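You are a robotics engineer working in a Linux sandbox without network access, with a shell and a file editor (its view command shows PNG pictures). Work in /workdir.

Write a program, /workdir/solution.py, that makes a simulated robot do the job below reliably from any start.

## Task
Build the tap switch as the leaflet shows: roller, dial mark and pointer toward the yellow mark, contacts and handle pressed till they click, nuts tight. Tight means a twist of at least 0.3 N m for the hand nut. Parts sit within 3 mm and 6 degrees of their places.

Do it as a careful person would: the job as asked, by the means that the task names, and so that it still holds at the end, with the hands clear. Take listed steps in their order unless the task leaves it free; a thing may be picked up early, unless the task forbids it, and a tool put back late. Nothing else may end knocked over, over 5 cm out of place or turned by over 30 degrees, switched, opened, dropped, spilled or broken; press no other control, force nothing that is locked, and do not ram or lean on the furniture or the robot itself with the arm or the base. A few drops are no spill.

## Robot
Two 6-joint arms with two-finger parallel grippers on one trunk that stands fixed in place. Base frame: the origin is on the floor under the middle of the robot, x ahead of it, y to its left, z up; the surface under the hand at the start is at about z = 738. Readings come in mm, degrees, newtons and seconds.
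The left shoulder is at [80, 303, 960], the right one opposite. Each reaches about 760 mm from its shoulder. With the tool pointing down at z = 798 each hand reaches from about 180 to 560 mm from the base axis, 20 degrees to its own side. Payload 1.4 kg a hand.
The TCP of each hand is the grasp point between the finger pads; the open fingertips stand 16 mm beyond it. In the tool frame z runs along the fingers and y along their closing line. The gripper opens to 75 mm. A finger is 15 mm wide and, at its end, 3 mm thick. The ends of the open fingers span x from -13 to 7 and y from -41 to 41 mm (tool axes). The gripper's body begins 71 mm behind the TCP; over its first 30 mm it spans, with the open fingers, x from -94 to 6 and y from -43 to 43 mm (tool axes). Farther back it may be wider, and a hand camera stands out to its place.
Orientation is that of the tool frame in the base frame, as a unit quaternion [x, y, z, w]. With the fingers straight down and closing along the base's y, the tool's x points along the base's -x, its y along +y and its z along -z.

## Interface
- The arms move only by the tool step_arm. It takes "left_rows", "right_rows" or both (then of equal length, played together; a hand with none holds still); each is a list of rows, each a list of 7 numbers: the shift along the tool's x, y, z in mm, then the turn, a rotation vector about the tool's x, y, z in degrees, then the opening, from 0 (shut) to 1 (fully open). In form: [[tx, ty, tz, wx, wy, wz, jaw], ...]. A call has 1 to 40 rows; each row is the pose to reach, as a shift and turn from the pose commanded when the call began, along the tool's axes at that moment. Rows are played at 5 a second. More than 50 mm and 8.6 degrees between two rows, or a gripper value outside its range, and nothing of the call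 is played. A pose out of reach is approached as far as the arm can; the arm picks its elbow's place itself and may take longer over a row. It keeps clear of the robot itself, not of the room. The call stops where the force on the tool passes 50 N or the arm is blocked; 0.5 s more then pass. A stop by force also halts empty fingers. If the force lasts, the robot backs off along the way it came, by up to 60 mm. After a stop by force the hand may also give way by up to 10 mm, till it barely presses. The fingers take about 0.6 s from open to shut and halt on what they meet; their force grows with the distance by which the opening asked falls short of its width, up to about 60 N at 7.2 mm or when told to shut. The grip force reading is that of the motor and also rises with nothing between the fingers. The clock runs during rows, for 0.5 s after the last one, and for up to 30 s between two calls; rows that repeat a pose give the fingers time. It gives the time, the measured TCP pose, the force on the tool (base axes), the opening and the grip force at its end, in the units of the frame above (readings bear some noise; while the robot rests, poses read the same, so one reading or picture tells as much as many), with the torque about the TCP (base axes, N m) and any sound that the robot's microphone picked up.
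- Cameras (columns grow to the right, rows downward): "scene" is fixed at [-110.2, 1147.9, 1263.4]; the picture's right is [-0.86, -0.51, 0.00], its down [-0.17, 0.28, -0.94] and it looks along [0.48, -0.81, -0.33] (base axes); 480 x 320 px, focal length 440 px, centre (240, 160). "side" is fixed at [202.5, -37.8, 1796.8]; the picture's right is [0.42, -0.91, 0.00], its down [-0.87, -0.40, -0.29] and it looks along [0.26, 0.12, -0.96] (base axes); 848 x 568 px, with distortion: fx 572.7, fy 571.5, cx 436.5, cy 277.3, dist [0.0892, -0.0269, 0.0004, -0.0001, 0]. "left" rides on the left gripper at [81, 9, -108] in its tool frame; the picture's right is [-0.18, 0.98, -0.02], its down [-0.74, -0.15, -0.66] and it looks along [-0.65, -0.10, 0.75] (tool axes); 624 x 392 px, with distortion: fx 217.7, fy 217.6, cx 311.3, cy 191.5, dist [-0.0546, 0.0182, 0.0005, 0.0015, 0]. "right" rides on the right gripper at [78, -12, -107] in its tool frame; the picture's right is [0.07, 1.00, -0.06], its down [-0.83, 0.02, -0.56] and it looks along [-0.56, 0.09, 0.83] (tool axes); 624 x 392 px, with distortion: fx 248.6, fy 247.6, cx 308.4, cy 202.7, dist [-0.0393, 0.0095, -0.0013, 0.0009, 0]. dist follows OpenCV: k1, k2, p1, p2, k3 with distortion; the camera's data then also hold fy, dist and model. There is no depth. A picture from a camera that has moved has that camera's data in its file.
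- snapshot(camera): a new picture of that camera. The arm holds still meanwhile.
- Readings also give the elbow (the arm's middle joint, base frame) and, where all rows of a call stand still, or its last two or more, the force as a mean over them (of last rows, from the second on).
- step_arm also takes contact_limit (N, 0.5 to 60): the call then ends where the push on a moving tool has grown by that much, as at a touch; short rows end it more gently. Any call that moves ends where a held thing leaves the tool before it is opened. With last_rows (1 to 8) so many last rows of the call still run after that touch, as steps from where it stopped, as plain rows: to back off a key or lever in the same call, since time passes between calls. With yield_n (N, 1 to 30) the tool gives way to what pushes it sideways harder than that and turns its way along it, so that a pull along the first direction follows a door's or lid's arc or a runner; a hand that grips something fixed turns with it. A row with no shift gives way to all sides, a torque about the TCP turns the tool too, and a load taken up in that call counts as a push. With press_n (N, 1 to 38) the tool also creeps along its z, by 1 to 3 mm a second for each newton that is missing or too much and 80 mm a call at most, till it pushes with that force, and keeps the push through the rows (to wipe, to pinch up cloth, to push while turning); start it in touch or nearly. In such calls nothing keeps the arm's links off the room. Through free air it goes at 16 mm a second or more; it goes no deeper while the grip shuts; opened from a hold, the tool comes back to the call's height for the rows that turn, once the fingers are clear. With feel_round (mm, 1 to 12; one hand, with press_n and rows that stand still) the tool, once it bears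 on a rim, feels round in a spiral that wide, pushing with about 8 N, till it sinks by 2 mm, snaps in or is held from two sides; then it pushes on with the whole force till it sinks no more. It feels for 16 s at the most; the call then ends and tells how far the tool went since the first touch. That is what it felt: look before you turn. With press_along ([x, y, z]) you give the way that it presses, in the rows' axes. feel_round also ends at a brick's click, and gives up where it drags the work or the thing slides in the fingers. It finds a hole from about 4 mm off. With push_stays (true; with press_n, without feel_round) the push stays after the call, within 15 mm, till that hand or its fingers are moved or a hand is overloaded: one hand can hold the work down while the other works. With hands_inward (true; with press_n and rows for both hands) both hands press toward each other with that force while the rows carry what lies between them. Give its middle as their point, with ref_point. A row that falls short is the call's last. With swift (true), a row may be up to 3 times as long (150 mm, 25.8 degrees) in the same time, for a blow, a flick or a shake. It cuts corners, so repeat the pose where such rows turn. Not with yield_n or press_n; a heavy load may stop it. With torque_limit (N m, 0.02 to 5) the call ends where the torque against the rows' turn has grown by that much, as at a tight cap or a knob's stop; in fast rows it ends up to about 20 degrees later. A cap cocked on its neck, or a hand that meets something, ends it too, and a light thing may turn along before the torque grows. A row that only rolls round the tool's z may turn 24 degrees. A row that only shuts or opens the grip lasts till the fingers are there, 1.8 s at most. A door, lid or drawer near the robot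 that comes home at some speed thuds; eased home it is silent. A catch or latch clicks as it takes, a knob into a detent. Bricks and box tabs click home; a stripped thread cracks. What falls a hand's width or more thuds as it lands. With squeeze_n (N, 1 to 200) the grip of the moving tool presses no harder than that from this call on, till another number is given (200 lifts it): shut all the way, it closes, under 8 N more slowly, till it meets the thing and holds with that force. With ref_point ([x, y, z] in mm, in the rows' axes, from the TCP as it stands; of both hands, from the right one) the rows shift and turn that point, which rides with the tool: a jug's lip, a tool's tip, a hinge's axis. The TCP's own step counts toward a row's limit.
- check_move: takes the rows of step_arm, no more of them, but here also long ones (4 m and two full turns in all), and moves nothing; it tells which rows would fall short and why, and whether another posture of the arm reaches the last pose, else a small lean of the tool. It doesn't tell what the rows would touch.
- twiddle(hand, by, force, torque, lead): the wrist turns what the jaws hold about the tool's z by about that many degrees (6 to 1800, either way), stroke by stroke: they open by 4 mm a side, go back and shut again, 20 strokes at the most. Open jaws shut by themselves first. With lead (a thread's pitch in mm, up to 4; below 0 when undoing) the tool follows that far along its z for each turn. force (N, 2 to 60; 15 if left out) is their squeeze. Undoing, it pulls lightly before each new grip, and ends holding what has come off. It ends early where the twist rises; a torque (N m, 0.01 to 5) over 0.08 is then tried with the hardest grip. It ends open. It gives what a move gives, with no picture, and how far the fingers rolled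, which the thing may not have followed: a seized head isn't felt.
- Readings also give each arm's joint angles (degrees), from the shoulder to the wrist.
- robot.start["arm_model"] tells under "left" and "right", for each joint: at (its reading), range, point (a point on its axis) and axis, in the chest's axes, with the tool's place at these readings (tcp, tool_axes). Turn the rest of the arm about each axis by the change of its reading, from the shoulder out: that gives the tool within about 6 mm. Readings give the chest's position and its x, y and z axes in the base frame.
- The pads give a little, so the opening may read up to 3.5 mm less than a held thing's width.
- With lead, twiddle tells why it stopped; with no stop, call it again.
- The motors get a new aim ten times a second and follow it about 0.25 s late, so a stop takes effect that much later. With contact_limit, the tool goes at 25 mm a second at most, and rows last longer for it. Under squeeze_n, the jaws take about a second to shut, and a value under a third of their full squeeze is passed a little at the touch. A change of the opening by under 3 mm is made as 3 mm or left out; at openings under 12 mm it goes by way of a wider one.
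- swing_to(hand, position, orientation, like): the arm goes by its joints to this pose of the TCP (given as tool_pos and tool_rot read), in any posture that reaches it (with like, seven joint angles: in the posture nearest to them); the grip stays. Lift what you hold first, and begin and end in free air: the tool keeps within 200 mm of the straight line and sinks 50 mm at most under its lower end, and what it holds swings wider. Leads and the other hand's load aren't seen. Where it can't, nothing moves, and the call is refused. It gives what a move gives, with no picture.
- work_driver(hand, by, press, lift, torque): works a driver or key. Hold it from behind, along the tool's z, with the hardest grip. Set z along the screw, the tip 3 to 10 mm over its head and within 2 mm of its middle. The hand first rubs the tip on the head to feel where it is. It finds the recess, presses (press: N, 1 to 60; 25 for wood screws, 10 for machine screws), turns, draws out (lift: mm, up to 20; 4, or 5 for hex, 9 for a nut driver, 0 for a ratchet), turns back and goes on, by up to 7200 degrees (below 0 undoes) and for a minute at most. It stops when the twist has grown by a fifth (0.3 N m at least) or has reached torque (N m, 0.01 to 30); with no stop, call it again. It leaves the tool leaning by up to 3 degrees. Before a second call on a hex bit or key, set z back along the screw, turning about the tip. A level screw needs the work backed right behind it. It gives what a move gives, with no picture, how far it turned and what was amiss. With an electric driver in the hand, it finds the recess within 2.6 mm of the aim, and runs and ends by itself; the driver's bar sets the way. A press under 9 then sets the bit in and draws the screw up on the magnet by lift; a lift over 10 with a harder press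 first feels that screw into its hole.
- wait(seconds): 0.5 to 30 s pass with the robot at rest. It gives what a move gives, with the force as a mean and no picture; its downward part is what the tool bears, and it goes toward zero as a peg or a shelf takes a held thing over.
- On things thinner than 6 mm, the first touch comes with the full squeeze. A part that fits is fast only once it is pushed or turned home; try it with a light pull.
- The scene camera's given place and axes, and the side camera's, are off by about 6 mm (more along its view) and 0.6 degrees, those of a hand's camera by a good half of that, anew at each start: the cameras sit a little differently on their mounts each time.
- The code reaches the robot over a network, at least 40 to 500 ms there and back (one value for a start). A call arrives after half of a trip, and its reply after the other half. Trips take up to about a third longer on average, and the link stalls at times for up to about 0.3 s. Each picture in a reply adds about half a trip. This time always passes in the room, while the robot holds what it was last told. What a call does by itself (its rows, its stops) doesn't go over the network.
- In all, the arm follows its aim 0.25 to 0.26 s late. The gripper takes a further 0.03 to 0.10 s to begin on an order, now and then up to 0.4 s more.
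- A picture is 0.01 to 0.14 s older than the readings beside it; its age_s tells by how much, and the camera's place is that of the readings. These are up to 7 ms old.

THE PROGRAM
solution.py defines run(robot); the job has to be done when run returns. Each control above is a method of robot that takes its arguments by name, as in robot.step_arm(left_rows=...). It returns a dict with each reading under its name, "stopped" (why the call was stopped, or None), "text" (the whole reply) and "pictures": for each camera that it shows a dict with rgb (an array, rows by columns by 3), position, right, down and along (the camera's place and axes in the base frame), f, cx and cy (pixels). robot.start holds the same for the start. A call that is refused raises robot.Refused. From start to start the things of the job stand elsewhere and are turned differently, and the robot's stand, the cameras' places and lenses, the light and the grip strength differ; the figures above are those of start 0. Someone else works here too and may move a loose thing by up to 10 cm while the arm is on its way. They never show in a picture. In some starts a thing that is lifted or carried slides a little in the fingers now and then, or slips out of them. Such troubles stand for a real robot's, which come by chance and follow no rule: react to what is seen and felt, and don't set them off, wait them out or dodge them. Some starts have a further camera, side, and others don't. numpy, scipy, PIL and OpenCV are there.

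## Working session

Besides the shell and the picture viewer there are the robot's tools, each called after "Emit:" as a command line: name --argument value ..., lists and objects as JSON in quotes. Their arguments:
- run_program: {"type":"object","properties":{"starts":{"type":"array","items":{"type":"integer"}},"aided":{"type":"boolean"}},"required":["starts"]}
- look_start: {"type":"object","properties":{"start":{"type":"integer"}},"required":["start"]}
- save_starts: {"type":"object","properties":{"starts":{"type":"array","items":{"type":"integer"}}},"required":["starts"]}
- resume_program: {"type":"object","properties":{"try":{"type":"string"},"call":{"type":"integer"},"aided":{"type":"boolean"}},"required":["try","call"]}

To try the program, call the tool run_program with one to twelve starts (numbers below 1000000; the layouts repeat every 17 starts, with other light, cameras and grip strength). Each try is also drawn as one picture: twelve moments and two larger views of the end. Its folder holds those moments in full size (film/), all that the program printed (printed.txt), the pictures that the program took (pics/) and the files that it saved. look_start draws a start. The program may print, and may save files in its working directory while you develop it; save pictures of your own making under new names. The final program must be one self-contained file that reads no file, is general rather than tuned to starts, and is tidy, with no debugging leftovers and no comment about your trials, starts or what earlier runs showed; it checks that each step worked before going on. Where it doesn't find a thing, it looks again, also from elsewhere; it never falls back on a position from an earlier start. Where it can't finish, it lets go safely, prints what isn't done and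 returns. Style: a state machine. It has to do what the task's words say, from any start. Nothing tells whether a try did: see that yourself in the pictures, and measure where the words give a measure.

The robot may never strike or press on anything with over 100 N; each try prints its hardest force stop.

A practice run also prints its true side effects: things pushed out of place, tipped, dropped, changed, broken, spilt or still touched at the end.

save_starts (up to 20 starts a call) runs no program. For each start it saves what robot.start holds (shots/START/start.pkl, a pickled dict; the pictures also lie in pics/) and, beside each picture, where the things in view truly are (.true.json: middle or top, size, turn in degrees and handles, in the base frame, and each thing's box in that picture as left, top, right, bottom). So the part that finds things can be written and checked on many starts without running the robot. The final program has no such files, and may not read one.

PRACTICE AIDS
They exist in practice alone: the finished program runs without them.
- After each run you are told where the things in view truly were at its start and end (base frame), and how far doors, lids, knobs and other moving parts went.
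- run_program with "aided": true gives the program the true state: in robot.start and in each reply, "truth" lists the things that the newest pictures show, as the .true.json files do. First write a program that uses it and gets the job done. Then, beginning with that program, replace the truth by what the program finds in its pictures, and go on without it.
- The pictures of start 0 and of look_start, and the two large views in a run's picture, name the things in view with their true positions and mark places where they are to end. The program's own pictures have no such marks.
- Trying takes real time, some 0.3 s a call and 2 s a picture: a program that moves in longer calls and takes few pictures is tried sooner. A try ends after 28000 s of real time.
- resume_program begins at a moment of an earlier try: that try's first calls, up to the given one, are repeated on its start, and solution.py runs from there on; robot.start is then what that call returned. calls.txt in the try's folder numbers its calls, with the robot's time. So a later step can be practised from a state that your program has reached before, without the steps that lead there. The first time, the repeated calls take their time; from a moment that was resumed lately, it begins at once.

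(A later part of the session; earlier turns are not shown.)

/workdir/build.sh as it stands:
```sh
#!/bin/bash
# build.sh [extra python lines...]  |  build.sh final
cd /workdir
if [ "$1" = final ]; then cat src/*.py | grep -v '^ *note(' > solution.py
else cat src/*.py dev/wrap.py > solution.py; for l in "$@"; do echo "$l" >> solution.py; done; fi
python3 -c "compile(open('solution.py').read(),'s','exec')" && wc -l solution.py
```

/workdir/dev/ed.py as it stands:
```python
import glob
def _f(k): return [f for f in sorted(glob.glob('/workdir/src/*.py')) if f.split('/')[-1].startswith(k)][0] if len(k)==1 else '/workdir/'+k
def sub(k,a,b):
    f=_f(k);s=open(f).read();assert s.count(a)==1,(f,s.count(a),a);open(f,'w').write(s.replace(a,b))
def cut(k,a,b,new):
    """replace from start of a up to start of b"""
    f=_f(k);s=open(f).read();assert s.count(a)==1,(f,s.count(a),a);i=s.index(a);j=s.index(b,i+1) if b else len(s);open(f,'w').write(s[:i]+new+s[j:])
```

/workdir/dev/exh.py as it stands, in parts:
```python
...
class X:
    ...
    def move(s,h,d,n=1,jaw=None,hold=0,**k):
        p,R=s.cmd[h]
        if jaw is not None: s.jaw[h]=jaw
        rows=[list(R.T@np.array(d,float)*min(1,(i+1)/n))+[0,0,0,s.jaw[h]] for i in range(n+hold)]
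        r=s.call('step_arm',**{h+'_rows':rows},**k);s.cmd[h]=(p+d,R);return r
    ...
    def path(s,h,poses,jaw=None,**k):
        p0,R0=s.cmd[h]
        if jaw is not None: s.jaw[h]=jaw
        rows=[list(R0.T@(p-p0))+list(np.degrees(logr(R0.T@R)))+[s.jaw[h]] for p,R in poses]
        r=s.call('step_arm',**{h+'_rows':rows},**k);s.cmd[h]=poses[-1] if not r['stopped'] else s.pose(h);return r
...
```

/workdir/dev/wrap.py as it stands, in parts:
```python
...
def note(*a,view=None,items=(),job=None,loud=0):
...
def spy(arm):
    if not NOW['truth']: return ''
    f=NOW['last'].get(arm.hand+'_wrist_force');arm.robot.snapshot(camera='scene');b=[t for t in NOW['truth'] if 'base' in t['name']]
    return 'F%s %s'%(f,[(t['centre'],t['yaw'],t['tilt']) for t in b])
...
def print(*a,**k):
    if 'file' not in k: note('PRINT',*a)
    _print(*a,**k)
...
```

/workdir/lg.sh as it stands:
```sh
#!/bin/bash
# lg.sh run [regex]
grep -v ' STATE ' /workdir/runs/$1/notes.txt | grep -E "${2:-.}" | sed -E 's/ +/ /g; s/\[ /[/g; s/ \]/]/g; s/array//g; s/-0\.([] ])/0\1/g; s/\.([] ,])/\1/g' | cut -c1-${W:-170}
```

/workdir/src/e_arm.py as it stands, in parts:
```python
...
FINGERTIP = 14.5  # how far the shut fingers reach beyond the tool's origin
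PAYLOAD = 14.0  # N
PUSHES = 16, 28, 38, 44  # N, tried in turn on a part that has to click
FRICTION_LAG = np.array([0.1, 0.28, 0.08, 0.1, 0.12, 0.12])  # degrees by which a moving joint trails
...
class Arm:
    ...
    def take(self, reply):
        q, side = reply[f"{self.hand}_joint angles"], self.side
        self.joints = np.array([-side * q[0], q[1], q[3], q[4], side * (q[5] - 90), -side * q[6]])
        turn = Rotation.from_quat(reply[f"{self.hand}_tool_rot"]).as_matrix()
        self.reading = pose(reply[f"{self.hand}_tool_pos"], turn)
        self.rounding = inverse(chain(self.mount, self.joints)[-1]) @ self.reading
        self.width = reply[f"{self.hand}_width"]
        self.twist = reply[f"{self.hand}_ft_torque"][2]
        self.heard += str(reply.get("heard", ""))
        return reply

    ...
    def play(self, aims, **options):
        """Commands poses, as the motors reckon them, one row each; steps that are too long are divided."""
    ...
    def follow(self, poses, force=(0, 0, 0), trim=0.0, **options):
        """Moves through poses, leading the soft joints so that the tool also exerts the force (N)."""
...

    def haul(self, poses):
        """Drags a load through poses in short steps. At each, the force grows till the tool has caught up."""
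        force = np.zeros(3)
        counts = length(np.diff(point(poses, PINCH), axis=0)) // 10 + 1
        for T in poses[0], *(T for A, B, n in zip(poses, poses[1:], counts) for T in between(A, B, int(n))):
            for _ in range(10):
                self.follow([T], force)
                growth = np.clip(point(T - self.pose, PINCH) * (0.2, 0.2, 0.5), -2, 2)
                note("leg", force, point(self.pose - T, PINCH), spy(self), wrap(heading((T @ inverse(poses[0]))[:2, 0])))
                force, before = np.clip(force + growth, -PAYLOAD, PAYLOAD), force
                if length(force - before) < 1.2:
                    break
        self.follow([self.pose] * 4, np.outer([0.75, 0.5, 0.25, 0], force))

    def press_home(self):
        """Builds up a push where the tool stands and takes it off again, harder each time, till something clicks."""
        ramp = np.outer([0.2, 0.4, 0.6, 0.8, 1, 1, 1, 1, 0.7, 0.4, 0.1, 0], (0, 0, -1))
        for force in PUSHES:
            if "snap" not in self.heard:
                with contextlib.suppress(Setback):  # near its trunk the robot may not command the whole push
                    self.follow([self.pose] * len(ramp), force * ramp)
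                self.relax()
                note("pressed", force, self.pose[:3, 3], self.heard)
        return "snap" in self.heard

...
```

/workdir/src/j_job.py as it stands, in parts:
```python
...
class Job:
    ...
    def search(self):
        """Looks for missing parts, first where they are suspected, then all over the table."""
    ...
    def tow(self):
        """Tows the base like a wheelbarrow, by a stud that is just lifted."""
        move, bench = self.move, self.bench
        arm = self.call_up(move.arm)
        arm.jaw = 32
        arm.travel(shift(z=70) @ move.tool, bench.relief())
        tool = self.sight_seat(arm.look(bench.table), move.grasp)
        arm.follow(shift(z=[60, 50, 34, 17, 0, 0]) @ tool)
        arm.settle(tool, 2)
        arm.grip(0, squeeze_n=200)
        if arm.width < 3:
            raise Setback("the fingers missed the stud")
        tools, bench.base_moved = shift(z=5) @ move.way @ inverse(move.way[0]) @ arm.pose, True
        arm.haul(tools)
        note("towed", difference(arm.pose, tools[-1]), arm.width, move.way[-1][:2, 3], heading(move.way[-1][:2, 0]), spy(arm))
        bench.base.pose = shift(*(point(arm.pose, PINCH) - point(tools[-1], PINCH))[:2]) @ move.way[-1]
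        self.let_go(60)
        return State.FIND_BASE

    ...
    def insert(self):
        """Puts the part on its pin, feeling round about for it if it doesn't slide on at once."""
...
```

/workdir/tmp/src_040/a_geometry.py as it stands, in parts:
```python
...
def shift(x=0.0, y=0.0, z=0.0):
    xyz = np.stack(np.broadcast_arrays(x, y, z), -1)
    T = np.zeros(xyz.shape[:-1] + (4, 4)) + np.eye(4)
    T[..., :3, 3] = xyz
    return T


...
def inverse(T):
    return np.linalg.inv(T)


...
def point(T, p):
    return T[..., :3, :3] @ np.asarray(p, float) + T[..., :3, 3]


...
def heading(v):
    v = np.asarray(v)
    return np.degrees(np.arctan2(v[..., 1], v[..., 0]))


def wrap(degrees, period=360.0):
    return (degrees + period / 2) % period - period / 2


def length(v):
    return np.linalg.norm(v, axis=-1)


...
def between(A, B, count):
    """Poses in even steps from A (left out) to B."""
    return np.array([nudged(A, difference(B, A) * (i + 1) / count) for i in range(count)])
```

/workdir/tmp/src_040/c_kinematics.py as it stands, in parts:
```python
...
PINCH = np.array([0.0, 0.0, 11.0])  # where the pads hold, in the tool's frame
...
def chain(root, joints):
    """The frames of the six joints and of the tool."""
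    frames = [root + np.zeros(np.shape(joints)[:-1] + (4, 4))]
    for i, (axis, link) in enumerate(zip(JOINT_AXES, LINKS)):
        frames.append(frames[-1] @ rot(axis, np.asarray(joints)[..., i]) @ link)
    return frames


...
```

Emit:
run_program --starts '[107,207]' --aided true

```text
start 107: the program ran to its end; ended at 344 s after 266 calls; force stops 0; side effects: none; picture: runs/045_start107/film.png
truly, at the start (base frame, mm): tap switch base middle [582.0, 60.0, 788.0], turned -68.0 degrees; rotor middle [649.0, 255.0, 775.0], turned 162.0 degrees; spacer middle [395.0, -193.0, 764.0], turned -131.0 degrees; spacer middle [445.0, 84.0, 764.0], turned 36.0 degrees; dial plate middle [660.0, -230.0, 760.0], turned -80.0 degrees; fixed contact middle [538.0, -139.0, 749.0], turned 138.0 degrees; fixed contact middle [685.0, 161.0, 749.0], turned -80.0 degrees; fixed contact middle [511.0, 259.0, 749.0], turned 3.0 degrees; fixed contact middle [458.0, 189.0, 749.0], turned -128.0 degrees; fixed contact middle [450.0, -116.0, 749.0], turned -9.0 degrees; fixed contact middle [409.0, 368.0, 749.0], turned -88.0 degrees; hand nut middle [419.0, 258.0, 751.0], turned 161.0 degrees; hand nut middle [550.0, -242.0, 751.0], turned -89.0 degrees; pointer handle middle [412.0, -35.0, 754.0], turned 153.0 degrees
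truly, at the end (base frame, mm): tap switch base middle [331.0, -5.0, 788.0], turned -168.0 degrees; rotor middle [649.0, 255.0, 775.0], turned 162.0 degrees; spacer middle [395.0, -193.0, 764.0], turned -131.0 degrees; spacer middle [274.0, 138.0, 764.0], turned -61.0 degrees; dial plate middle [660.0, -230.0, 760.0], turned -80.0 degrees; fixed contact middle [538.0, -139.0, 749.0], turned 138.0 degrees; fixed contact middle [685.0, 161.0, 749.0], turned -80.0 degrees; fixed contact middle [511.0, 259.0, 749.0], turned 3.0 degrees; fixed contact middle [458.0, 189.0, 749.0], turned -128.0 degrees; fixed contact middle [450.0, -116.0, 749.0], turned -9.0 degrees; fixed contact middle [409.0, 368.0, 749.0], turned -88.0 degrees; hand nut middle [419.0, 258.0, 751.0], turned 161.0 degrees; hand nut middle [550.0, -242.0, 751.0], turned -89.0 degrees; pointer handle middle [373.0, 169.0, 754.0], turned 164.0 degrees

start 207: the program ran to its end; ended at 315 s after 240 calls; force stops 0; side effects: none; picture: runs/045_start207/film.png
truly, at the start (base frame, mm): tap switch base middle [576.0, 246.0, 776.0], turned -92.0 degrees; rotor middle [482.0, 408.0, 764.0], turned 97.0 degrees; spacer middle [614.0, 382.0, 752.0], turned -177.0 degrees; spacer middle [499.0, -73.0, 752.0], turned 135.0 degrees; dial plate middle [687.0, -111.0, 749.0], turned -87.0 degrees; fixed contact middle [568.0, -187.0, 738.0], turned 70.0 degrees; fixed contact middle [469.0, 359.0, 738.0], turned 55.0 degrees; fixed contact middle [655.0, 420.0, 738.0], turned -37.0 degrees; fixed contact middle [610.0, -66.0, 738.0], turned 10.0 degrees; fixed contact middle [531.0, 397.0, 738.0], turned -85.0 degrees; fixed contact middle [504.0, -200.0, 738.0], turned -55.0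 degrees; hand nut middle [520.0, 443.0, 740.0], turned 66.0 degrees; hand nut middle [395.0, 407.0, 740.0], turned 166.0 degrees; pointer handle middle [380.0, 72.0, 743.0], turned 56.0 degrees
truly, at the end (base frame, mm): tap switch base middle [320.0, 1.0, 776.0], turned -139.0 degrees; rotor middle [482.0, 408.0, 764.0], turned 97.0 degrees; spacer middle [614.0, 382.0, 752.0], turned -177.0 degrees; spacer middle [499.0, -73.0, 752.0], turned 135.0 degrees; dial plate middle [687.0, -111.0, 749.0], turned -87.0 degrees; fixed contact middle [568.0, -187.0, 738.0], turned 70.0 degrees; fixed contact middle [469.0, 359.0, 738.0], turned 55.0 degrees; fixed contact middle [655.0, 420.0, 738.0], turned -37.0 degrees; fixed contact middle [610.0, -66.0, 738.0], turned 10.0 degrees; fixed contact middle [531.0, 397.0, 738.0], turned -85.0 degrees; fixed contact middle [504.0, -200.0, 738.0], turned -55.0 degrees; hand nut middle [520.0, 443.0, 740.0], turned 66.0 degrees; hand nut middle [395.0, 407.0, 740.0], turned 166.0 degrees; pointer handle middle [353.0, 195.0, 743.0], turned 0.0 degrees
SET_DOWN: the left hand lost its hold
```

```bash
cd /workdir && W=150 ./lg.sh 044_start209 'leg|towed' | sed -E 's/\.0\b//g; s/[][(),]//g' | tail -n 24 | cut -d' ' -f3-
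```

```text
leg -4.9 -5.2 14 4.1 4.6 -1.4 F11 8.1 -10.7 471 63 788 -138 0 -5.3
leg -5.8 -6.1 14 3.2 3.9 -2.9 F1.3 0.9 -11 471 63 788 -138 0 -5.3
leg -6.4 -6.9 14 5.6 3.3 -2 F10.1 6.8 -9.7 468 58 788 -141 0 -6.9
leg -7.5 -7.5 14 4.4 2.9 -3 F7.6 3 -8.2 467 57 788 -141 0 -6.9
leg -8.4 -8.1 14 5.9 3 -2.3 F10.9 7.2 -8 463 52 788 -144 0 -8.4
leg -9.6 -8.7 14 3.1 2.6 -2.6 F7.2 3.4 -7.9 461 51 788 -145 0 -8.4
leg -10.2 -9.2 14 3.9 1.5 -2.1 F11.2 7.9 -10.6 456 44 788 -148 0 -9.8
leg -11 -9.5 14 4.5 1.2 -2.4 F10.1 5.3 -9.8 452 38 788 -151 0 -11.2
leg -11.9 -9.8 14 5.8 1 -2.7 F10.7 4.8 -6.2 447 33 788 -154 0 -12.5
leg -13.1 -10 14 3.3 -0.9 -3.2 F5.3 -0.3 -7.4 438 22 788 -159 0 -13.7
leg -13.7 -9.8 14 4.2 -0.7 -2.9 F11.5 3.1 -5.4 434 18 788 -161 0 -14.9
leg -14 -9.6 14 5.5 -0.3 -2.9 F13.2 2.8 -6.1 428 13 788 -164 0 -16
leg -14 -9.6 14 5.4 -1.1 -2.7 F13.9 3.2 -6.4 421 5 788 -168 0 -17
leg -14 -9.4 14 7 0 -2.8 F14.4 4.6 -9.9 415 2 788 -170 0 -18
leg -14 -9.4 14 6.7 -0.6 -2.9 F14 2.8 -6.6 408 -4 788 -173 0 -18.9
leg -14 -9.2 14 7.6 0.1 -3 F13.9 2.4 -5.5 402 -7 788 -174 0 -19.8
leg -14 -9.3 14 8.2 0.7 -2.8 F14.1 2.2 -5.8 395 -10 788 -175 0 -20.6
leg -14 -9.4 14 7.8 0.8 -2.7 F12.3 4.7 -7.9 386 -13 788 -177 0 -21.4
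leg -14 -9.6 14 8.2 1.7 -3 F15.3 2.9 -6.7 379 -15 788 -177 0 -22.1
leg -14 -9.9 14 7.4 1.8 -3.1 F13.7 5 -10.6 370 -19 788 -178 0 -22.8
leg -14 -10.3 14 7 2 -3.5 F9.3 1.6 -8.4 362 -20 788 -178 0 -23.5
leg -14 -10.7 14 6.6 2.6 -3.1 F13.2 3.9 -7.7 354 -22 788 -178 0 -24.1
leg -14 -11.2 14 8.2 3.3 -3.1 F12.7 3.8 -6 347 -22 788 -178 0 -24.7
towed 10.5 2.1 -3.7 2.7 -1 -3.1 7 325 0 -154.9 F2.2 2.1 -2.7 346 -22 788 -177 0
```

```bash
cd /workdir && for r in 045_start107 045_start207; do W=150 ./lg.sh $r 'leg|towed' | sed -E 's/\.0\b//g; s/[][(),]//g' | awk 'NR%4==0 || /towed/' | cut -d' ' -f3-; echo; done;  W=230 ./lg.sh 045_start207 'calib|leaflet' | head -20
```

```text
leg 0.2 -0.1 5.2 -1.6 0.7 -3.1 F-3 1.8 -6.9 580 61 788 -69 0 0
leg 2.8 -1.4 8.7 -4.4 3.2 -1.2 F2.4 -3.1 -9.9 569 64 788 -76 0 -6.5
leg 6.5 -3.9 9.7 -4.9 3.8 0.8 F0.4 -1 -11.9 564 65 788 -79 0 -9.8
leg 10.5 -6.6 7.7 -4.4 3.5 0.9 F-4.5 2.6 -11.1 564 65 789 -79 1 -9.8
leg 13.2 -8.5 4.3 -0.7 0.5 2.4 F4.1 -2.7 -10.5 562 63 789 -81 1 -13.1
leg 12.4 -7.9 3.8 3.6 -3.1 -1 F4.2 -3.4 -9.7 552 59 788 -89 0 -23.1
leg 9.5 -6.2 5.9 2.6 -1.3 -0.3 F2.5 -2.5 -10.1 534 58 788 -101 1 -36.1
leg 7.2 -6.5 7.9 2.8 -0.3 -1 F1.1 -0.1 -10 518 57 788 -112 0 -48.2
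leg 5.2 -6.9 8.2 2.2 1.1 -0.4 F-1.6 2.7 -10.8 498 52 788 -123 1 -59
towed 0.2 2.4 -4.7 1.8 -0.1 -0.2 7 481.5 39.7 -133.6 F1.4 -0.4 1.8 481 44 788 -131 0
leg -0.3 0.2 5.5 0.2 0.3 -3.2 F1.9 -1.5 -7.5 481 44 788 -131 0 0
leg -1.1 -0.4 10.6 2.2 3.6 -1.6 F8.6 5.8 -11.8 470 43 788 -137 0 -4.4
leg -1.6 -2.6 13.6 1.7 -0.3 -0.3 F2 2.2 -14.2 450 33 788 -143 0 -10.3
leg -1.8 -2.6 13.6 -0.7 0.9 1.1 F3.8 3.4 -10.5 423 22 789 -151 1 -17
leg -1.9 -2.4 13 0.8 1.4 1.2 F3.4 3.7 -11.2 397 13 788 -157 1 -22.5
leg -3 -2.8 12.7 0 0.7 0 F2.7 3 -10.7 368 5 788 -162 0 -27
leg -3.6 -3.4 12.5 0.6 0.8 0.6 F5.1 3.1 -6.7 339 -3 788 -167 0 -30.6
towed 0.1 0 -0.8 0.6 -0.3 0.1 6.9 325 0 -162.5 F0.6 0.2 -0.5 331 -5 788 -168 0

leg -0.3 0 4.8 -0.3 -1.1 -2.4 F5.1 -1.5 -5.7 575 246 776 -92 0 0
leg -0.8 -1.4 8.6 -1.6 4.8 -1.9 F-2.1 3.7 -11.6 567 244 776 -98 0 -5.3
leg 0.9 -5.5 10.4 -3.7 2.7 0.2 F8.4 3.1 -12.8 557 232 776 -103 0 -10.2
leg 3 -6 9.7 0 1.4 -0.7 F-4 4.5 -11.7 541 207 776 -110 0 -18.7
leg 2 -6.1 9.6 1.1 -0.5 -0.2 F5.2 2.4 -10.9 521 182 776 -116 0 -25.6
leg 1.4 -6.1 10 1 -1 1.2 F4.7 2 -11.9 499 158 776 -122 0 -31.1
leg 0.4 -6.2 9.4 2.3 -0.4 0.1 F5.2 2.8 -12 476 135 776 -126 0 -35.5
towed 0.4 2.2 -2.5 0.9 0.4 0.4 7 468.7 124 -128.6 F3.6 -0.6 0.3 464 124 776 -128 0
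leg 0 0 0 -0.2 0.4 -4.2 F-0.6 0.4 -2 464 124 776 -128 0 0
leg 0 -0.2 7.1 -0.4 -0.8 -2.9 F-3.7 2.6 -9 465 124 776 -128 0 0
leg -1.5 -0.6 11.5 6.2 2.6 -2.1 F1.6 4.1 -12.8 465 123 776 -128 0 -0.9
leg -5.6 -1 14 3.6 -0.6 -1.7 F6.7 -1.2 -11.7 450 109 776 -130 0 -2.4
leg -8.3 -0.4 14 -0.2 -1.9 -1.3 F6.5 0.7 -11.8 421 84 776 -133 0 -5
leg -7.4 0.3 14 0.4 0.1 -0.8 F11 -3.3 -11.4 395 62 776 -135 0 -7
leg -7.4 0.5 14 0.4 0.1 -0.6 F4.8 1.8 -11 368 39 776 -136 0 -8.6
leg -6.8 0.2 14 -1.2 1.2 -0.5 F4.5 4.7 -10.7 339 17 776 -138 0 -9.8
towed 1 2.9 -2.1 0.4 0 0.1 7 325 0 -138.4 F-3.2 4.6 -1.8 320 1 776 -139 0

51 93s calibrated 20 16 96.8 730.5 [578.8 254.3 -91.2] [13 4.3 -2.3 -0.3 -1 0.1 0 1.8 -0.6 3.6 1.8 -3.7 1.5 0.4 -0.7 0.1 -0.3 -0.1] [-13 -4.3 4.2 -0.2 -1.1 0.9 0.3 1.6 -0.4 -5 -1.4 2.6 2.2 0.2 -0.3 0 0.1 0]
51 93s leaflet [760 180 7 105] 25.4
51 93s leaflet [751.5 186 3.4 105] 29.5
150 222s calibrated 8 8 96.8 731.4 [468.1 128.6 -127.8] [13.4 3.3 -2.4 -0.4 -0.8 0.1 0 1.4 -0.5 3.7 1.8 -3.7 1 -0.2 -0.8 0.1 -0.2 0] [-13.4 -3.3 4.1 -0.2 -1.1 0.8 0.3 1.6 -0.5 -4.8 -1.4 2.5 1.2 0 -1 -0.1 0 0]
240 315s calibrated 8 8 96.9 731.9 [324.7 3.9 -138.1] [13.4 3.2 -1.5 -0.4 -0.5 0.1 0 0.9 -0.3 3.6 1.8 -3.7 1.1 -0.1 -1.1 0.1 -0.1 0] [-13.4 -3.2 3 -0.2 -1 0.8 0.3 1.5 -0.8 -4.5 -1.4 2.5 1 0.1 -1.9 0 0 0]
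```

```bash
cd /workdir && python3 - <<'E'
import sys;sys.path.insert(0,'dev')
from ed import *
cut('e','''                force, before = np.clip(force + growth''','''        self.follow([self.pose] * 4, np.outer([0.75''','''                growth[2] = min(growth[2], 0.3 * (PAYLOAD - self.load))
                force, before = np.clip(force + growth, -25, 25), force
                if length(force - before) < 1.2:
                    break
''')
sub('e','''        self.twist = reply[f"{self.hand}_ft_torque"][2]
''','''        self.twist, self.load = reply[f"{self.hand}_ft_torque"][2], -reply[f"{self.hand}_wrist_force"][2]
''')
sub('j','shift(z=5) @ move.way @ inverse','shift(z=5.5) @ move.way @ inverse')
E
./build.sh "STOP=lambda job: not job.bench.base_moved and length(job.bench.base.pose[:2,3]-WORK_PLACE)<30 or NOW['t']>700"
```

```text
2052 solution.py
```

Emit:
run_program --starts '[209,70,103,114]' --aided true

```text
start 209: the program ran to its end; ended at 635 s after 420 calls; force stops 0; side effects: none; picture: runs/046_start209/film.png
truly, at the start (base frame, mm): tap switch base middle [582.0, 60.0, 788.0], turned -68.0 degrees; rotor middle [649.0, 255.0, 775.0], turned 162.0 degrees; spacer middle [395.0, -193.0, 764.0], turned -131.0 degrees; spacer middle [445.0, 84.0, 764.0], turned 36.0 degrees; dial plate middle [660.0, -230.0, 760.0], turned -80.0 degrees; fixed contact middle [538.0, -139.0, 749.0], turned 138.0 degrees; fixed contact middle [685.0, 161.0, 749.0], turned -80.0 degrees; fixed contact middle [511.0, 259.0, 749.0], turned 3.0 degrees; fixed contact middle [458.0, 189.0, 749.0], turned -128.0 degrees; fixed contact middle [450.0, -116.0, 749.0], turned -9.0 degrees; fixed contact middle [409.0, 368.0, 749.0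], turned -88.0 degrees; hand nut middle [419.0, 258.0, 751.0], turned 161.0 degrees; hand nut middle [550.0, -242.0, 751.0], turned -89.0 degrees; pointer handle middle [412.0, -35.0, 754.0], turned 153.0 degrees
truly, at the end (base frame, mm): tap switch base middle [331.0, -2.0, 788.0], turned -162.0 degrees; rotor middle [649.0, 255.0, 775.0], turned 162.0 degrees; spacer middle [395.0, -193.0, 764.0], turned -131.0 degrees; spacer middle [375.0, 138.0, 764.0], turned -76.0 degrees; dial plate middle [660.0, -230.0, 760.0], turned -80.0 degrees; fixed contact middle [538.0, -139.0, 749.0], turned 138.0 degrees; fixed contact middle [685.0, 161.0, 749.0], turned -80.0 degrees; fixed contact middle [511.0, 259.0, 749.0], turned 3.0 degrees; fixed contact middle [458.0, 189.0, 749.0], turned -128.0 degrees; fixed contact middle [450.0, -116.0, 749.0], turned -9.0 degrees; fixed contact middle [409.0, 368.0, 749.0], turned -88.0 degrees; hand nut middle [419.0, 258.0, 751.0], turned 161.0 degrees; hand nut middle [550.0, -242.0, 751.0], turned -89.0 degrees; pointer handle middle [314.0, -149.0, 754.0], turned 90.0 degrees

start 70: the program ran to its end; ended at 382 s after 332 calls; force stops 0; side effects: none; picture: runs/046_start70/film.png
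truly, at the start (base frame, mm): tap switch base middle [539.0, -63.0, 781.0], turned -109.0 degrees; rotor middle [412.0, 217.0, 768.0], turned 58.0 degrees; spacer middle [405.0, 97.0, 757.0], turned 156.0 degrees; spacer middle [528.0, 157.0, 757.0], turned -156.0 degrees; dial plate middle [590.0, -295.0, 752.0], turned -91.0 degrees; fixed contact middle [414.0, 12.0, 741.0], turned 16.0 degrees; fixed contact middle [610.0, 87.0, 741.0], turned -142.0 degrees; fixed contact middle [451.0, 260.0, 741.0], turned 106.0 degrees; fixed contact middle [523.0, 280.0, 741.0], turned -122.0 degrees; fixed contact middle [565.0, 216.0, 741.0], turned 92.0 degrees; fixed contact middle [462.0, 374.0, 741.0], turned 152.0 degrees; hand nut middle [395.0, 279.0, 744.0], turned -36.0 degrees; hand nut middle [378.0, -65.0, 744.0], turned 3.0 degrees; pointer handle middle [410.0, -292.0, 747.0], turned 130.0 degrees
truly, at the end (base frame, mm): tap switch base middle [343.0, -2.0, 781.0], turned 148.0 degrees; rotor middle [412.0, 217.0, 768.0], turned 58.0 degrees; spacer middle [405.0, 97.0, 757.0], turned 156.0 degrees; spacer middle [528.0, 157.0, 757.0], turned -156.0 degrees; dial plate middle [590.0, -295.0, 752.0], turned -91.0 degrees; fixed contact middle [309.0, -231.0, 747.0], turned -80.0 degrees; fixed contact middle [610.0, 87.0, 741.0], turned -142.0 degrees; fixed contact middle [451.0, 260.0, 741.0], turned 106.0 degrees; fixed contact middle [523.0, 280.0, 741.0], turned -122.0 degrees; fixed contact middle [565.0, 216.0, 741.0], turned 92.0 degrees; fixed contact middle [462.0, 374.0, 741.0], turned 152.0 degrees; hand nut middle [395.0, 279.0, 744.0], turned -36.0 degrees; hand nut middle [343.0, 144.0, 744.0], turned -134.0 degrees; pointer handle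 middle [410.0, -292.0, 747.0], turned 130.0 degrees

start 103: the program ran to its end; ended at 368 s after 278 calls; force stops 0; side effects: none; picture: runs/046_start103/film.png
truly, at the start (base frame, mm): tap switch base middle [540.0, -12.0, 793.0], turned -91.0 degrees; rotor middle [528.0, 187.0, 780.0], turned 167.0 degrees; spacer middle [382.0, 35.0, 769.0], turned -157.0 degrees; spacer middle [605.0, 271.0, 769.0], turned 79.0 degrees; dial plate middle [652.0, -269.0, 766.0], turned -84.0 degrees; fixed contact middle [613.0, 102.0, 755.0], turned 141.0 degrees; fixed contact middle [317.0, 227.0, 755.0], turned 0.0 degrees; fixed contact middle [431.0, 171.0, 755.0], turned -30.0 degrees; fixed contact middle [693.0, 97.0, 755.0], turned 146.0 degrees; fixed contact middle [547.0, 125.0, 755.0], turned -4.0 degrees; fixed contact middle [484.0, 240.0, 755.0], turned 3.0 degrees; hand nut middle [553.0, -248.0, 757.0], turned 156.0 degrees; hand nut middle [422.0, -99.0, 757.0], turned 15.0 degrees; pointer handle middle [381.0, -22.0, 760.0], turned -166.0 degrees
truly, at the end (base frame, mm): tap switch base middle [323.0, 6.0, 793.0], turned -5.0 degrees; rotor middle [528.0, 187.0, 780.0], turned 167.0 degrees; spacer middle [282.0, -148.0, 769.0], turned -72.0 degrees; spacer middle [605.0, 271.0, 769.0], turned 79.0 degrees; dial plate middle [652.0, -269.0, 766.0], turned -84.0 degrees; fixed contact middle [613.0, 102.0, 755.0], turned 141.0 degrees; fixed contact middle [317.0, 227.0, 755.0], turned 0.0 degrees; fixed contact middle [431.0, 171.0, 755.0], turned -30.0 degrees; fixed contact middle [693.0, 97.0, 755.0], turned 146.0 degrees; fixed contact middle [547.0, 125.0, 755.0], turned -4.0 degrees; fixed contact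 middle [484.0, 240.0, 755.0], turned 3.0 degrees; hand nut middle [553.0, -248.0, 757.0], turned 156.0 degrees; hand nut middle [360.0, -150.0, 757.0], turned -58.0 degrees; pointer handle middle [323.0, -291.0, 760.0], turned -150.0 degrees

start 114: the program ran to its end; ended at 561 s after 312 calls; force stops 0; side effects: none; picture: runs/046_start114/film.png
truly, at the start (base frame, mm): tap switch base middle [547.0, -1.0, 796.0], turned -115.0 degrees; rotor middle [447.0, -216.0, 783.0], turned 177.0 degrees; spacer middle [279.0, 177.0, 771.0], turned -1.0 degrees; spacer middle [565.0, 257.0, 771.0], turned -18.0 degrees; dial plate middle [614.0, -222.0, 766.0], turned -89.0 degrees; fixed contact middle [322.0, 354.0, 755.0], turned 28.0 degrees; fixed contact middle [555.0, 369.0, 755.0], turned -150.0 degrees; fixed contact middle [363.0, -293.0, 755.0], turned 83.0 degrees; fixed contact middle [385.0, 19.0, 755.0], turned -117.0 degrees; fixed contact middle [320.0, 23.0, 755.0], turned 74.0 degrees; fixed contact middle [396.0, 124.0, 755.0], turned -49.0 degrees; hand nut middle [548.0, 216.0, 757.0], turned 62.0 degrees; hand nut middle [517.0, -160.0, 757.0], turned 138.0 degrees; pointer handle middle [531.0, -406.0, 760.0], turned 50.0 degrees
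truly, at the end (base frame, mm): tap switch base middle [325.0, -2.0, 796.0], turned 179.0 degrees; rotor middle [447.0, -216.0, 783.0], turned 177.0 degrees; spacer middle [279.0, 177.0, 771.0], turned -1.0 degrees; spacer middle [565.0, 257.0, 771.0], turned -18.0 degrees; dial plate middle [614.0, -222.0, 766.0], turned -89.0 degrees; fixed contact middle [322.0, 354.0, 755.0], turned 28.0 degrees; fixed contact middle [555.0, 369.0, 755.0], turned -150.0 degrees; fixed contact middle [363.0, -293.0, 755.0], turned 83.0 degrees; fixed contact middle [255.0, -148.0, 760.0], turned -50.0 degrees; fixed contact middle [329.0, 132.0, 760.0], turned 63.0 degrees; fixed contact middle [396.0, 124.0, 755.0], turned -49.0 degrees; hand nut middle [548.0, 216.0, 757.0], turned 62.0 degrees; hand nut middle [364.0, -188.0, 757.0], turned -55.0 degrees; pointer handle middle [531.0, -406.0, 760.0], turned 50.0 degrees; leaflet middle [791.0, 73.0, 876.0], turned -89.0 degrees
```

```bash
cd /workdir && cat > tmp/tow.py <<'E'
import sys,glob,re,numpy as np
for f in sorted(glob.glob(f'runs/{sys.argv[1]}*/notes.txt')):
    rows=[];print(f.split('/')[1])
    for l in open(f):
        w=l.split()
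        if len(w)>2 and w[2]=='leg': rows.append([float(x) for x in re.findall(r'-?\d+\.?\d*(?:e-?\d+)?',l)])
        if len(w)>2 and (w[2]=='towed' or 'TOW:' in l) and rows:
            n=len(rows[0]);r=np.array([x for x in rows if len(x)==n]);rows=[]
            s='  %d calls %ds maxforce %s maxlag %.0f zlag %.1f..%.1f'%(len(r),r[-1,1]-r[0,1],abs(r[:,2:5]).max(0),np.hypot(r[:,5],r[:,6]).max(),r[8:,7].min() if len(r)>8 else 0,r[:,7].max())
            if n>12:
                e=(r[:,14]-r[0,14]-r[:,-1]+180)%360-180
                s+=' lift %.0f tilt %d head err %.0f..%.0f end %.0f'%(-r[:,10].min(),r[:,15].max(),e.min(),e.max(),e[-1])
            print(s,'' if w[2]=='towed' else l.strip())
E
python3 tmp/tow.py 046; W=150 ./lg.sh 046_start209 'leg|towed' | sed -E 's/\.0\b//g; s/[][(),]//g' | awk 'NR%5==0 || /towed/' | cut -d' ' -f3-
```

```text
046_start103
  31 calls 28s maxforce [ 3.9  9.4 11.1] maxlag 6 zlag -1.7..2.1 lift 14 tilt 1 head err -4..1 end -3 
  36 calls 33s maxforce [ 9.1  8.9 22.9] maxlag 7 zlag -4.2..0.7 lift 14 tilt 2 head err -0..4 end 3 
046_start114
  31 calls 57s maxforce [ 4.4 12.5 12.2] maxlag 6 zlag -1.9..0.9 lift 16 tilt 0 head err -2..3 end 2 
  44 calls 82s maxforce [16.9 11.8 25. ] maxlag 8 zlag -3.8..1.1 lift 16 tilt 0 head err -4..1 end -3 
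046_start209
  47 calls 92s maxforce [25. 25. 25.] maxlag 69 zlag -1.4..32.9 lift 13 tilt 11 head err -1..35 end 35 
  34 calls 47s maxforce [ 6.1 15.  12.9] maxlag 7 zlag -1.7..2.1 lift 17 tilt 1 head err -1..4 end 4 
  39 calls 55s maxforce [12.4 12.3 25. ] maxlag 8 zlag -3.4..-0.3 lift 15 tilt 0 head err -2..1 end -1 
046_start70
  43 calls 36s maxforce [25.  16.9 25. ] maxlag 9 zlag -2.8..0.5 lift 13 tilt 1 head err 0..7 end 6 
  59 calls 49s maxforce [25.  20.1 25. ] maxlag 13 zlag -4.8..2.1 lift 16 tilt 1 head err -10..2 end -2 
leg -0.1 0.4 6.8 0.5 0.3 -2.4 F0.7 -1.4 -7.9 581 60 788 -68 0 0
leg 1 1 9.5 -2.2 2.2 -1.4 F6.5 -5.5 -10.8 557 65 788 -84 0 -16.6
leg 2.3 -1.7 8.3 4.4 -9 29.1 F-1.4 1.2 -1.8 538 63 788 -97 0 -33.1
leg -1.7 6.2 -1.7 3.7 -6.6 24.4 F-2.7 -1.4 11.7 538 63 788 -97 0 -33.1
leg -5.3 12.1 -11.7 9.4 -4.5 20.2 F-7.2 -2.2 21.2 538 63 788 -97 0 -36.3
leg -11.5 15.6 -21.7 4.1 -2.9 9.6 F-10.5 -0.6 32.3 538 63 788 -97 0 -36.3
leg -20.3 23.8 -25 18.2 -8.6 24.9 F-11.3 8.6 9.8 538 63 788 -97 0 -39.5
leg -25 25 -25 41 -8.9 22.3 F-11.1 8.4 9.2 538 63 788 -97 0 -48.4
leg -25 25 -25 65.7 -7.8 29.8 F-0.7 -0.2 4.8 532 63 794 -98 7 -61.7
towed 61.1 -5.3 35.1 -2.6 -19.8 7.3 7.5 481.7 39.9 -133.8 F0.1 -1 -3.2 522 63 801 -100 15
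leg 0 0.2 2 0.7 0.2 -4.3 F0.4 0.5 -4.4 533 60 788 -101 0 0
leg -0.5 0.5 9.3 0.7 1.8 -2.6 F0 0 -10.5 529 61 788 -104 0 -2.4
leg 0.4 -3.5 12.6 0 6.6 -1.5 F1.5 2.6 -14.3 520 65 788 -111 0 -9.3
leg 2 -8.7 12.7 -4.2 2.9 1.7 F4.6 2.9 -13.2 505 59 789 -117 1 -15.8
leg 5.5 -11.6 9.9 -2.3 3.2 0.7 F4 2.2 -16.9 495 55 788 -122 0 -22
leg 6.1 -14.8 9.2 0.7 0.2 1.6 F1.1 6.2 -15.6 476 46 789 -129 1 -31.2
leg 5.1 -14.9 8.3 0.7 -1.7 0.8 F5.6 1.8 -13 454 37 788 -137 1 -39.2
towed 1.7 3.4 -4.8 2.8 0.9 -0.3 7 443.6 27.5 -143.2 F-2.6 3.4 2.8 446 36 788 -140 0
leg -0.2 0.3 2 -0.5 -0.4 -4.6 F-2.2 -3.4 -3.8 446 36 788 -140 0 0
leg -0.3 0.8 10 5.8 1.2 -3 F5.1 1.1 -7.9 445 36 788 -140 0 -1.4
leg -5 -3 14.8 1.2 6.7 -2.8 F3.5 4.5 -12.5 439 38 788 -144 0 -2.7
leg -7.4 -9.1 17 4.7 4.1 -3.3 F2.4 2.3 -13 436 36 788 -145 0 -4
leg -11.1 -11.7 21.2 1.8 0.7 -2 F9.3 8.2 -14.8 424 26 788 -147 0 -6.4
leg -11.8 -11.9 22.5 1.9 0.2 -1.9 F6.2 3.8 -11.9 399 17 788 -153 0 -11.6
leg -12.2 -12.2 25 1 0 -1.7 F7 5.1 -12.9 371 9 788 -157 0 -15.9
leg -11.8 -12.2 25 -0.4 0.3 -1.4 F6.4 3.5 -12.5 342 2 788 -161 0 -19.5
towed 1.5 -0.4 -3.4 1.1 -0.8 -0.8 7 325 0 -160.1 F-1.6 -2.8 -2.3 331 -2 788 -162 0
```

```bash
cd /workdir && python3 - <<'E'
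import sys;sys.path.insert(0,'dev')
from ed import *
cut('e','''    def haul(self, poses):''','''    def press_home(self):''','''    def haul(self, poses):
        """Drags a half-lifted load through poses in short steps. At each, the force grows till the tool catches up."""
        counts = np.int32(length(np.diff(point(poses, PINCH), axis=0)) / 10) + 1
        steps, force = [poses[0], *itertools.chain(*map(between, poses, poses[1:], counts))], np.zeros(3)
        for _ in range(10 + 4 * len(steps)):
            self.follow(steps[:1], force)
            lag = point(steps[0] - self.pose, PINCH)
            note("leg", force, -lag, spy(self), wrap(heading((steps[0] @ inverse(poses[0]))[:2, 0])))
            growth = *0.2 * lag[:2], np.clip(0.5 * lag[2], *0.3 * (HAULING_LIFTS - self.load))
            force, before = np.clip(force + np.clip(growth, -2, 2), -25, 25), force
            if length(force - before) < 1.2:
                del steps[0]
            if not steps or length(lag / (20, 20, 9)) > 1:  # it is there, or stuck, or has slid in the fingers
                break
        self.play(between(self.aim, self.reading, 5))

''')
sub('e','''PAYLOAD = 14.0  # N
''','''HAULING_LIFTS = np.array([6.0, 14.0])  # N, the least and the most that the hand bears of a load that it drags
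''')
E
./build.sh
```

```text
2052 solution.py
```

```bash
cd /workdir && python3 - <<'E'
import glob,re
for f in sorted(glob.glob('runs/0*/texts.txt')):
    L=open(f).read().split('\n')
    for i,l in enumerate(L):
        if 'left the tool' in l:
            j=i
            while j>0 and 'squeeze_n' not in L[j]: j-=1
            P=lambda s:re.search(r'\} (\[[^]]*\]) (\S+)',s).groups()
            print(f.split('/')[1],'calls since grip',i-j,'t',round(float(l.split()[1])-float(L[j].split()[1]),1),re.search(r'rows.: (\d+)',l).group(1),P(L[j]),P(l))
E
ls runs | wc -l; du -sh runs; df -h . | tail -1
```

```text
017_start12 calls since grip 1 t 4.2 24 ('[510.9, -68.3, 835.7]', '7.8') ('[295.5, -25.9, 825.3]', '0.0')
017_start12 calls since grip 1 t 4.5 24 ('[372.5, -41.4, 840.5]', '7.8') ('[231.4, 3.1, 836.7]', '0.0')
023_start36 calls since grip 1 t 2.5 25 ('[402.5, 211.4, 787.4]', '11.6') ('[381.0, 150.5, 814.4]', '0.0')
023_start36 calls since grip 1 t 2.7 20 ('[510.4, -93.8, 761.6]', '35.7') ('[487.9, -81.0, 802.0]', '0.0')
023_start36 calls since grip 1 t 2.6 21 ('[509.1, -68.9, 762.5]', '36.0') ('[495.0, -75.7, 774.4]', '0.0')
025_start16 calls since grip 1 t 2.2 13 ('[311.5, 114.1, 759.7]', '14.0') ('[313.7, 219.3, 788.8]', '0.2')
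025_start44 calls since grip 1 t 3.8 15 ('[626.2, -121.1, 840.1]', '7.9') ('[395.5, -21.0, 813.8]', '0.0')
025_start44 calls since grip 1 t 2.7 23 ('[632.7, -286.6, 773.5]', '38.5') ('[604.6, -295.3, 817.1]', '0.0')
025_start49 calls since grip 1 t 1.9 16 ('[341.7, -223.6, 762.7]', '34.1') ('[356.4, -170.2, 809.1]', '0.0')
026_start27 calls since grip 1 t 1.8 25 ('[424.3, -182.8, 765.0]', '14.0') ('[390.4, -177.2, 797.1]', '0.0')
026_start27 calls since grip 1 t 3.3 13 ('[627.7, -120.2, 813.9]', '7.8') ('[415.1, -81.3, 804.2]', '0.0')
026_start27 calls since grip 1 t 3.1 34 ('[555.8, 165.8, 766.1]', '14.2') ('[509.8, 178.4, 837.0]', '0.0')
026_start27 calls since grip 1 t 3.1 25 ('[437.4, -190.7, 759.2]', '38.2') ('[434.1, -165.0, 866.0]', '0.0')
026_start35 calls since grip 1 t 3.6 34 ('[553.7, -231.7, 776.0]', '25.3') ('[502.3, -162.1, 830.0]', '0.0')
028_start20 calls since grip 1 t 2.0 12 ('[259.8, 128.7, 755.8]', '12.4') ('[270.5, 101.9, 786.7]', '0.0')
028_start61 calls since grip 3 t 4.1 3 ('[627.5, -120.8, 813.2]', '8.0') ('[434.5, -88.0, 787.7]', '0.0')
034_start70 calls since grip 8 t 10.4 3 ('[373.0, -60.5, 798.3]', '7.3') ('[259.8, 46.5, 797.9]', '0.0')
036_start107 calls since grip 1 t 2.1 14 ('[409.7, -25.3, 767.7]', '21.1') ('[399.6, -46.3, 794.5]', '0.0')
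036_start108 calls since grip 5 t 5.6 1 ('[496.3, -112.4, 805.3]', '7.6') ('[329.1, -13.7, 792.3]', '0.0')
039_start112 calls since grip 3 t 4.5 3 ('[628.2, -118.1, 814.9]', '7.8') ('[425.8, -85.3, 775.0]', '0.0')
039_start112 calls since grip 4 t 5.0 3 ('[549.9, -115.5, 811.1]', '8.1') ('[329.3, -33.6, 763.7]', '0.0')
039_start113 calls since grip 3 t 5.2 3 ('[332.0, -100.3, 798.5]', '7.8') ('[266.0, 16.3, 782.2]', '0.0')
039_start113 calls since grip 1 t 6.5 40 ('[288.8, -220.6, 759.4]', '13.9') ('[296.9, -130.3, 854.5]', '0.0')
039_start114 calls since grip 3 t 5.5 3 ('[511.4, -66.7, 808.9]', '7.6') ('[362.0, -43.7, 791.9]', '0.0')
039_start114 calls since grip 4 t 6.4 3 ('[450.3, -64.4, 813.7]', '7.6') ('[255.6, -15.6, 808.2]', '0.0')
039_start121 calls since grip 3 t 4.2 3 ('[516.2, -122.2, 798.9]', '7.3') ('[382.8, -55.1, 785.8]', '0.0')
045_start207 calls since grip 1 t 3.4 19 ('[381.2, 61.0, 754.9]', '20.7') ('[343.1, 208.4, 782.0]', '0.0')
140
11G	runs
/dev/vda        252G   13G   69G  16% /
```

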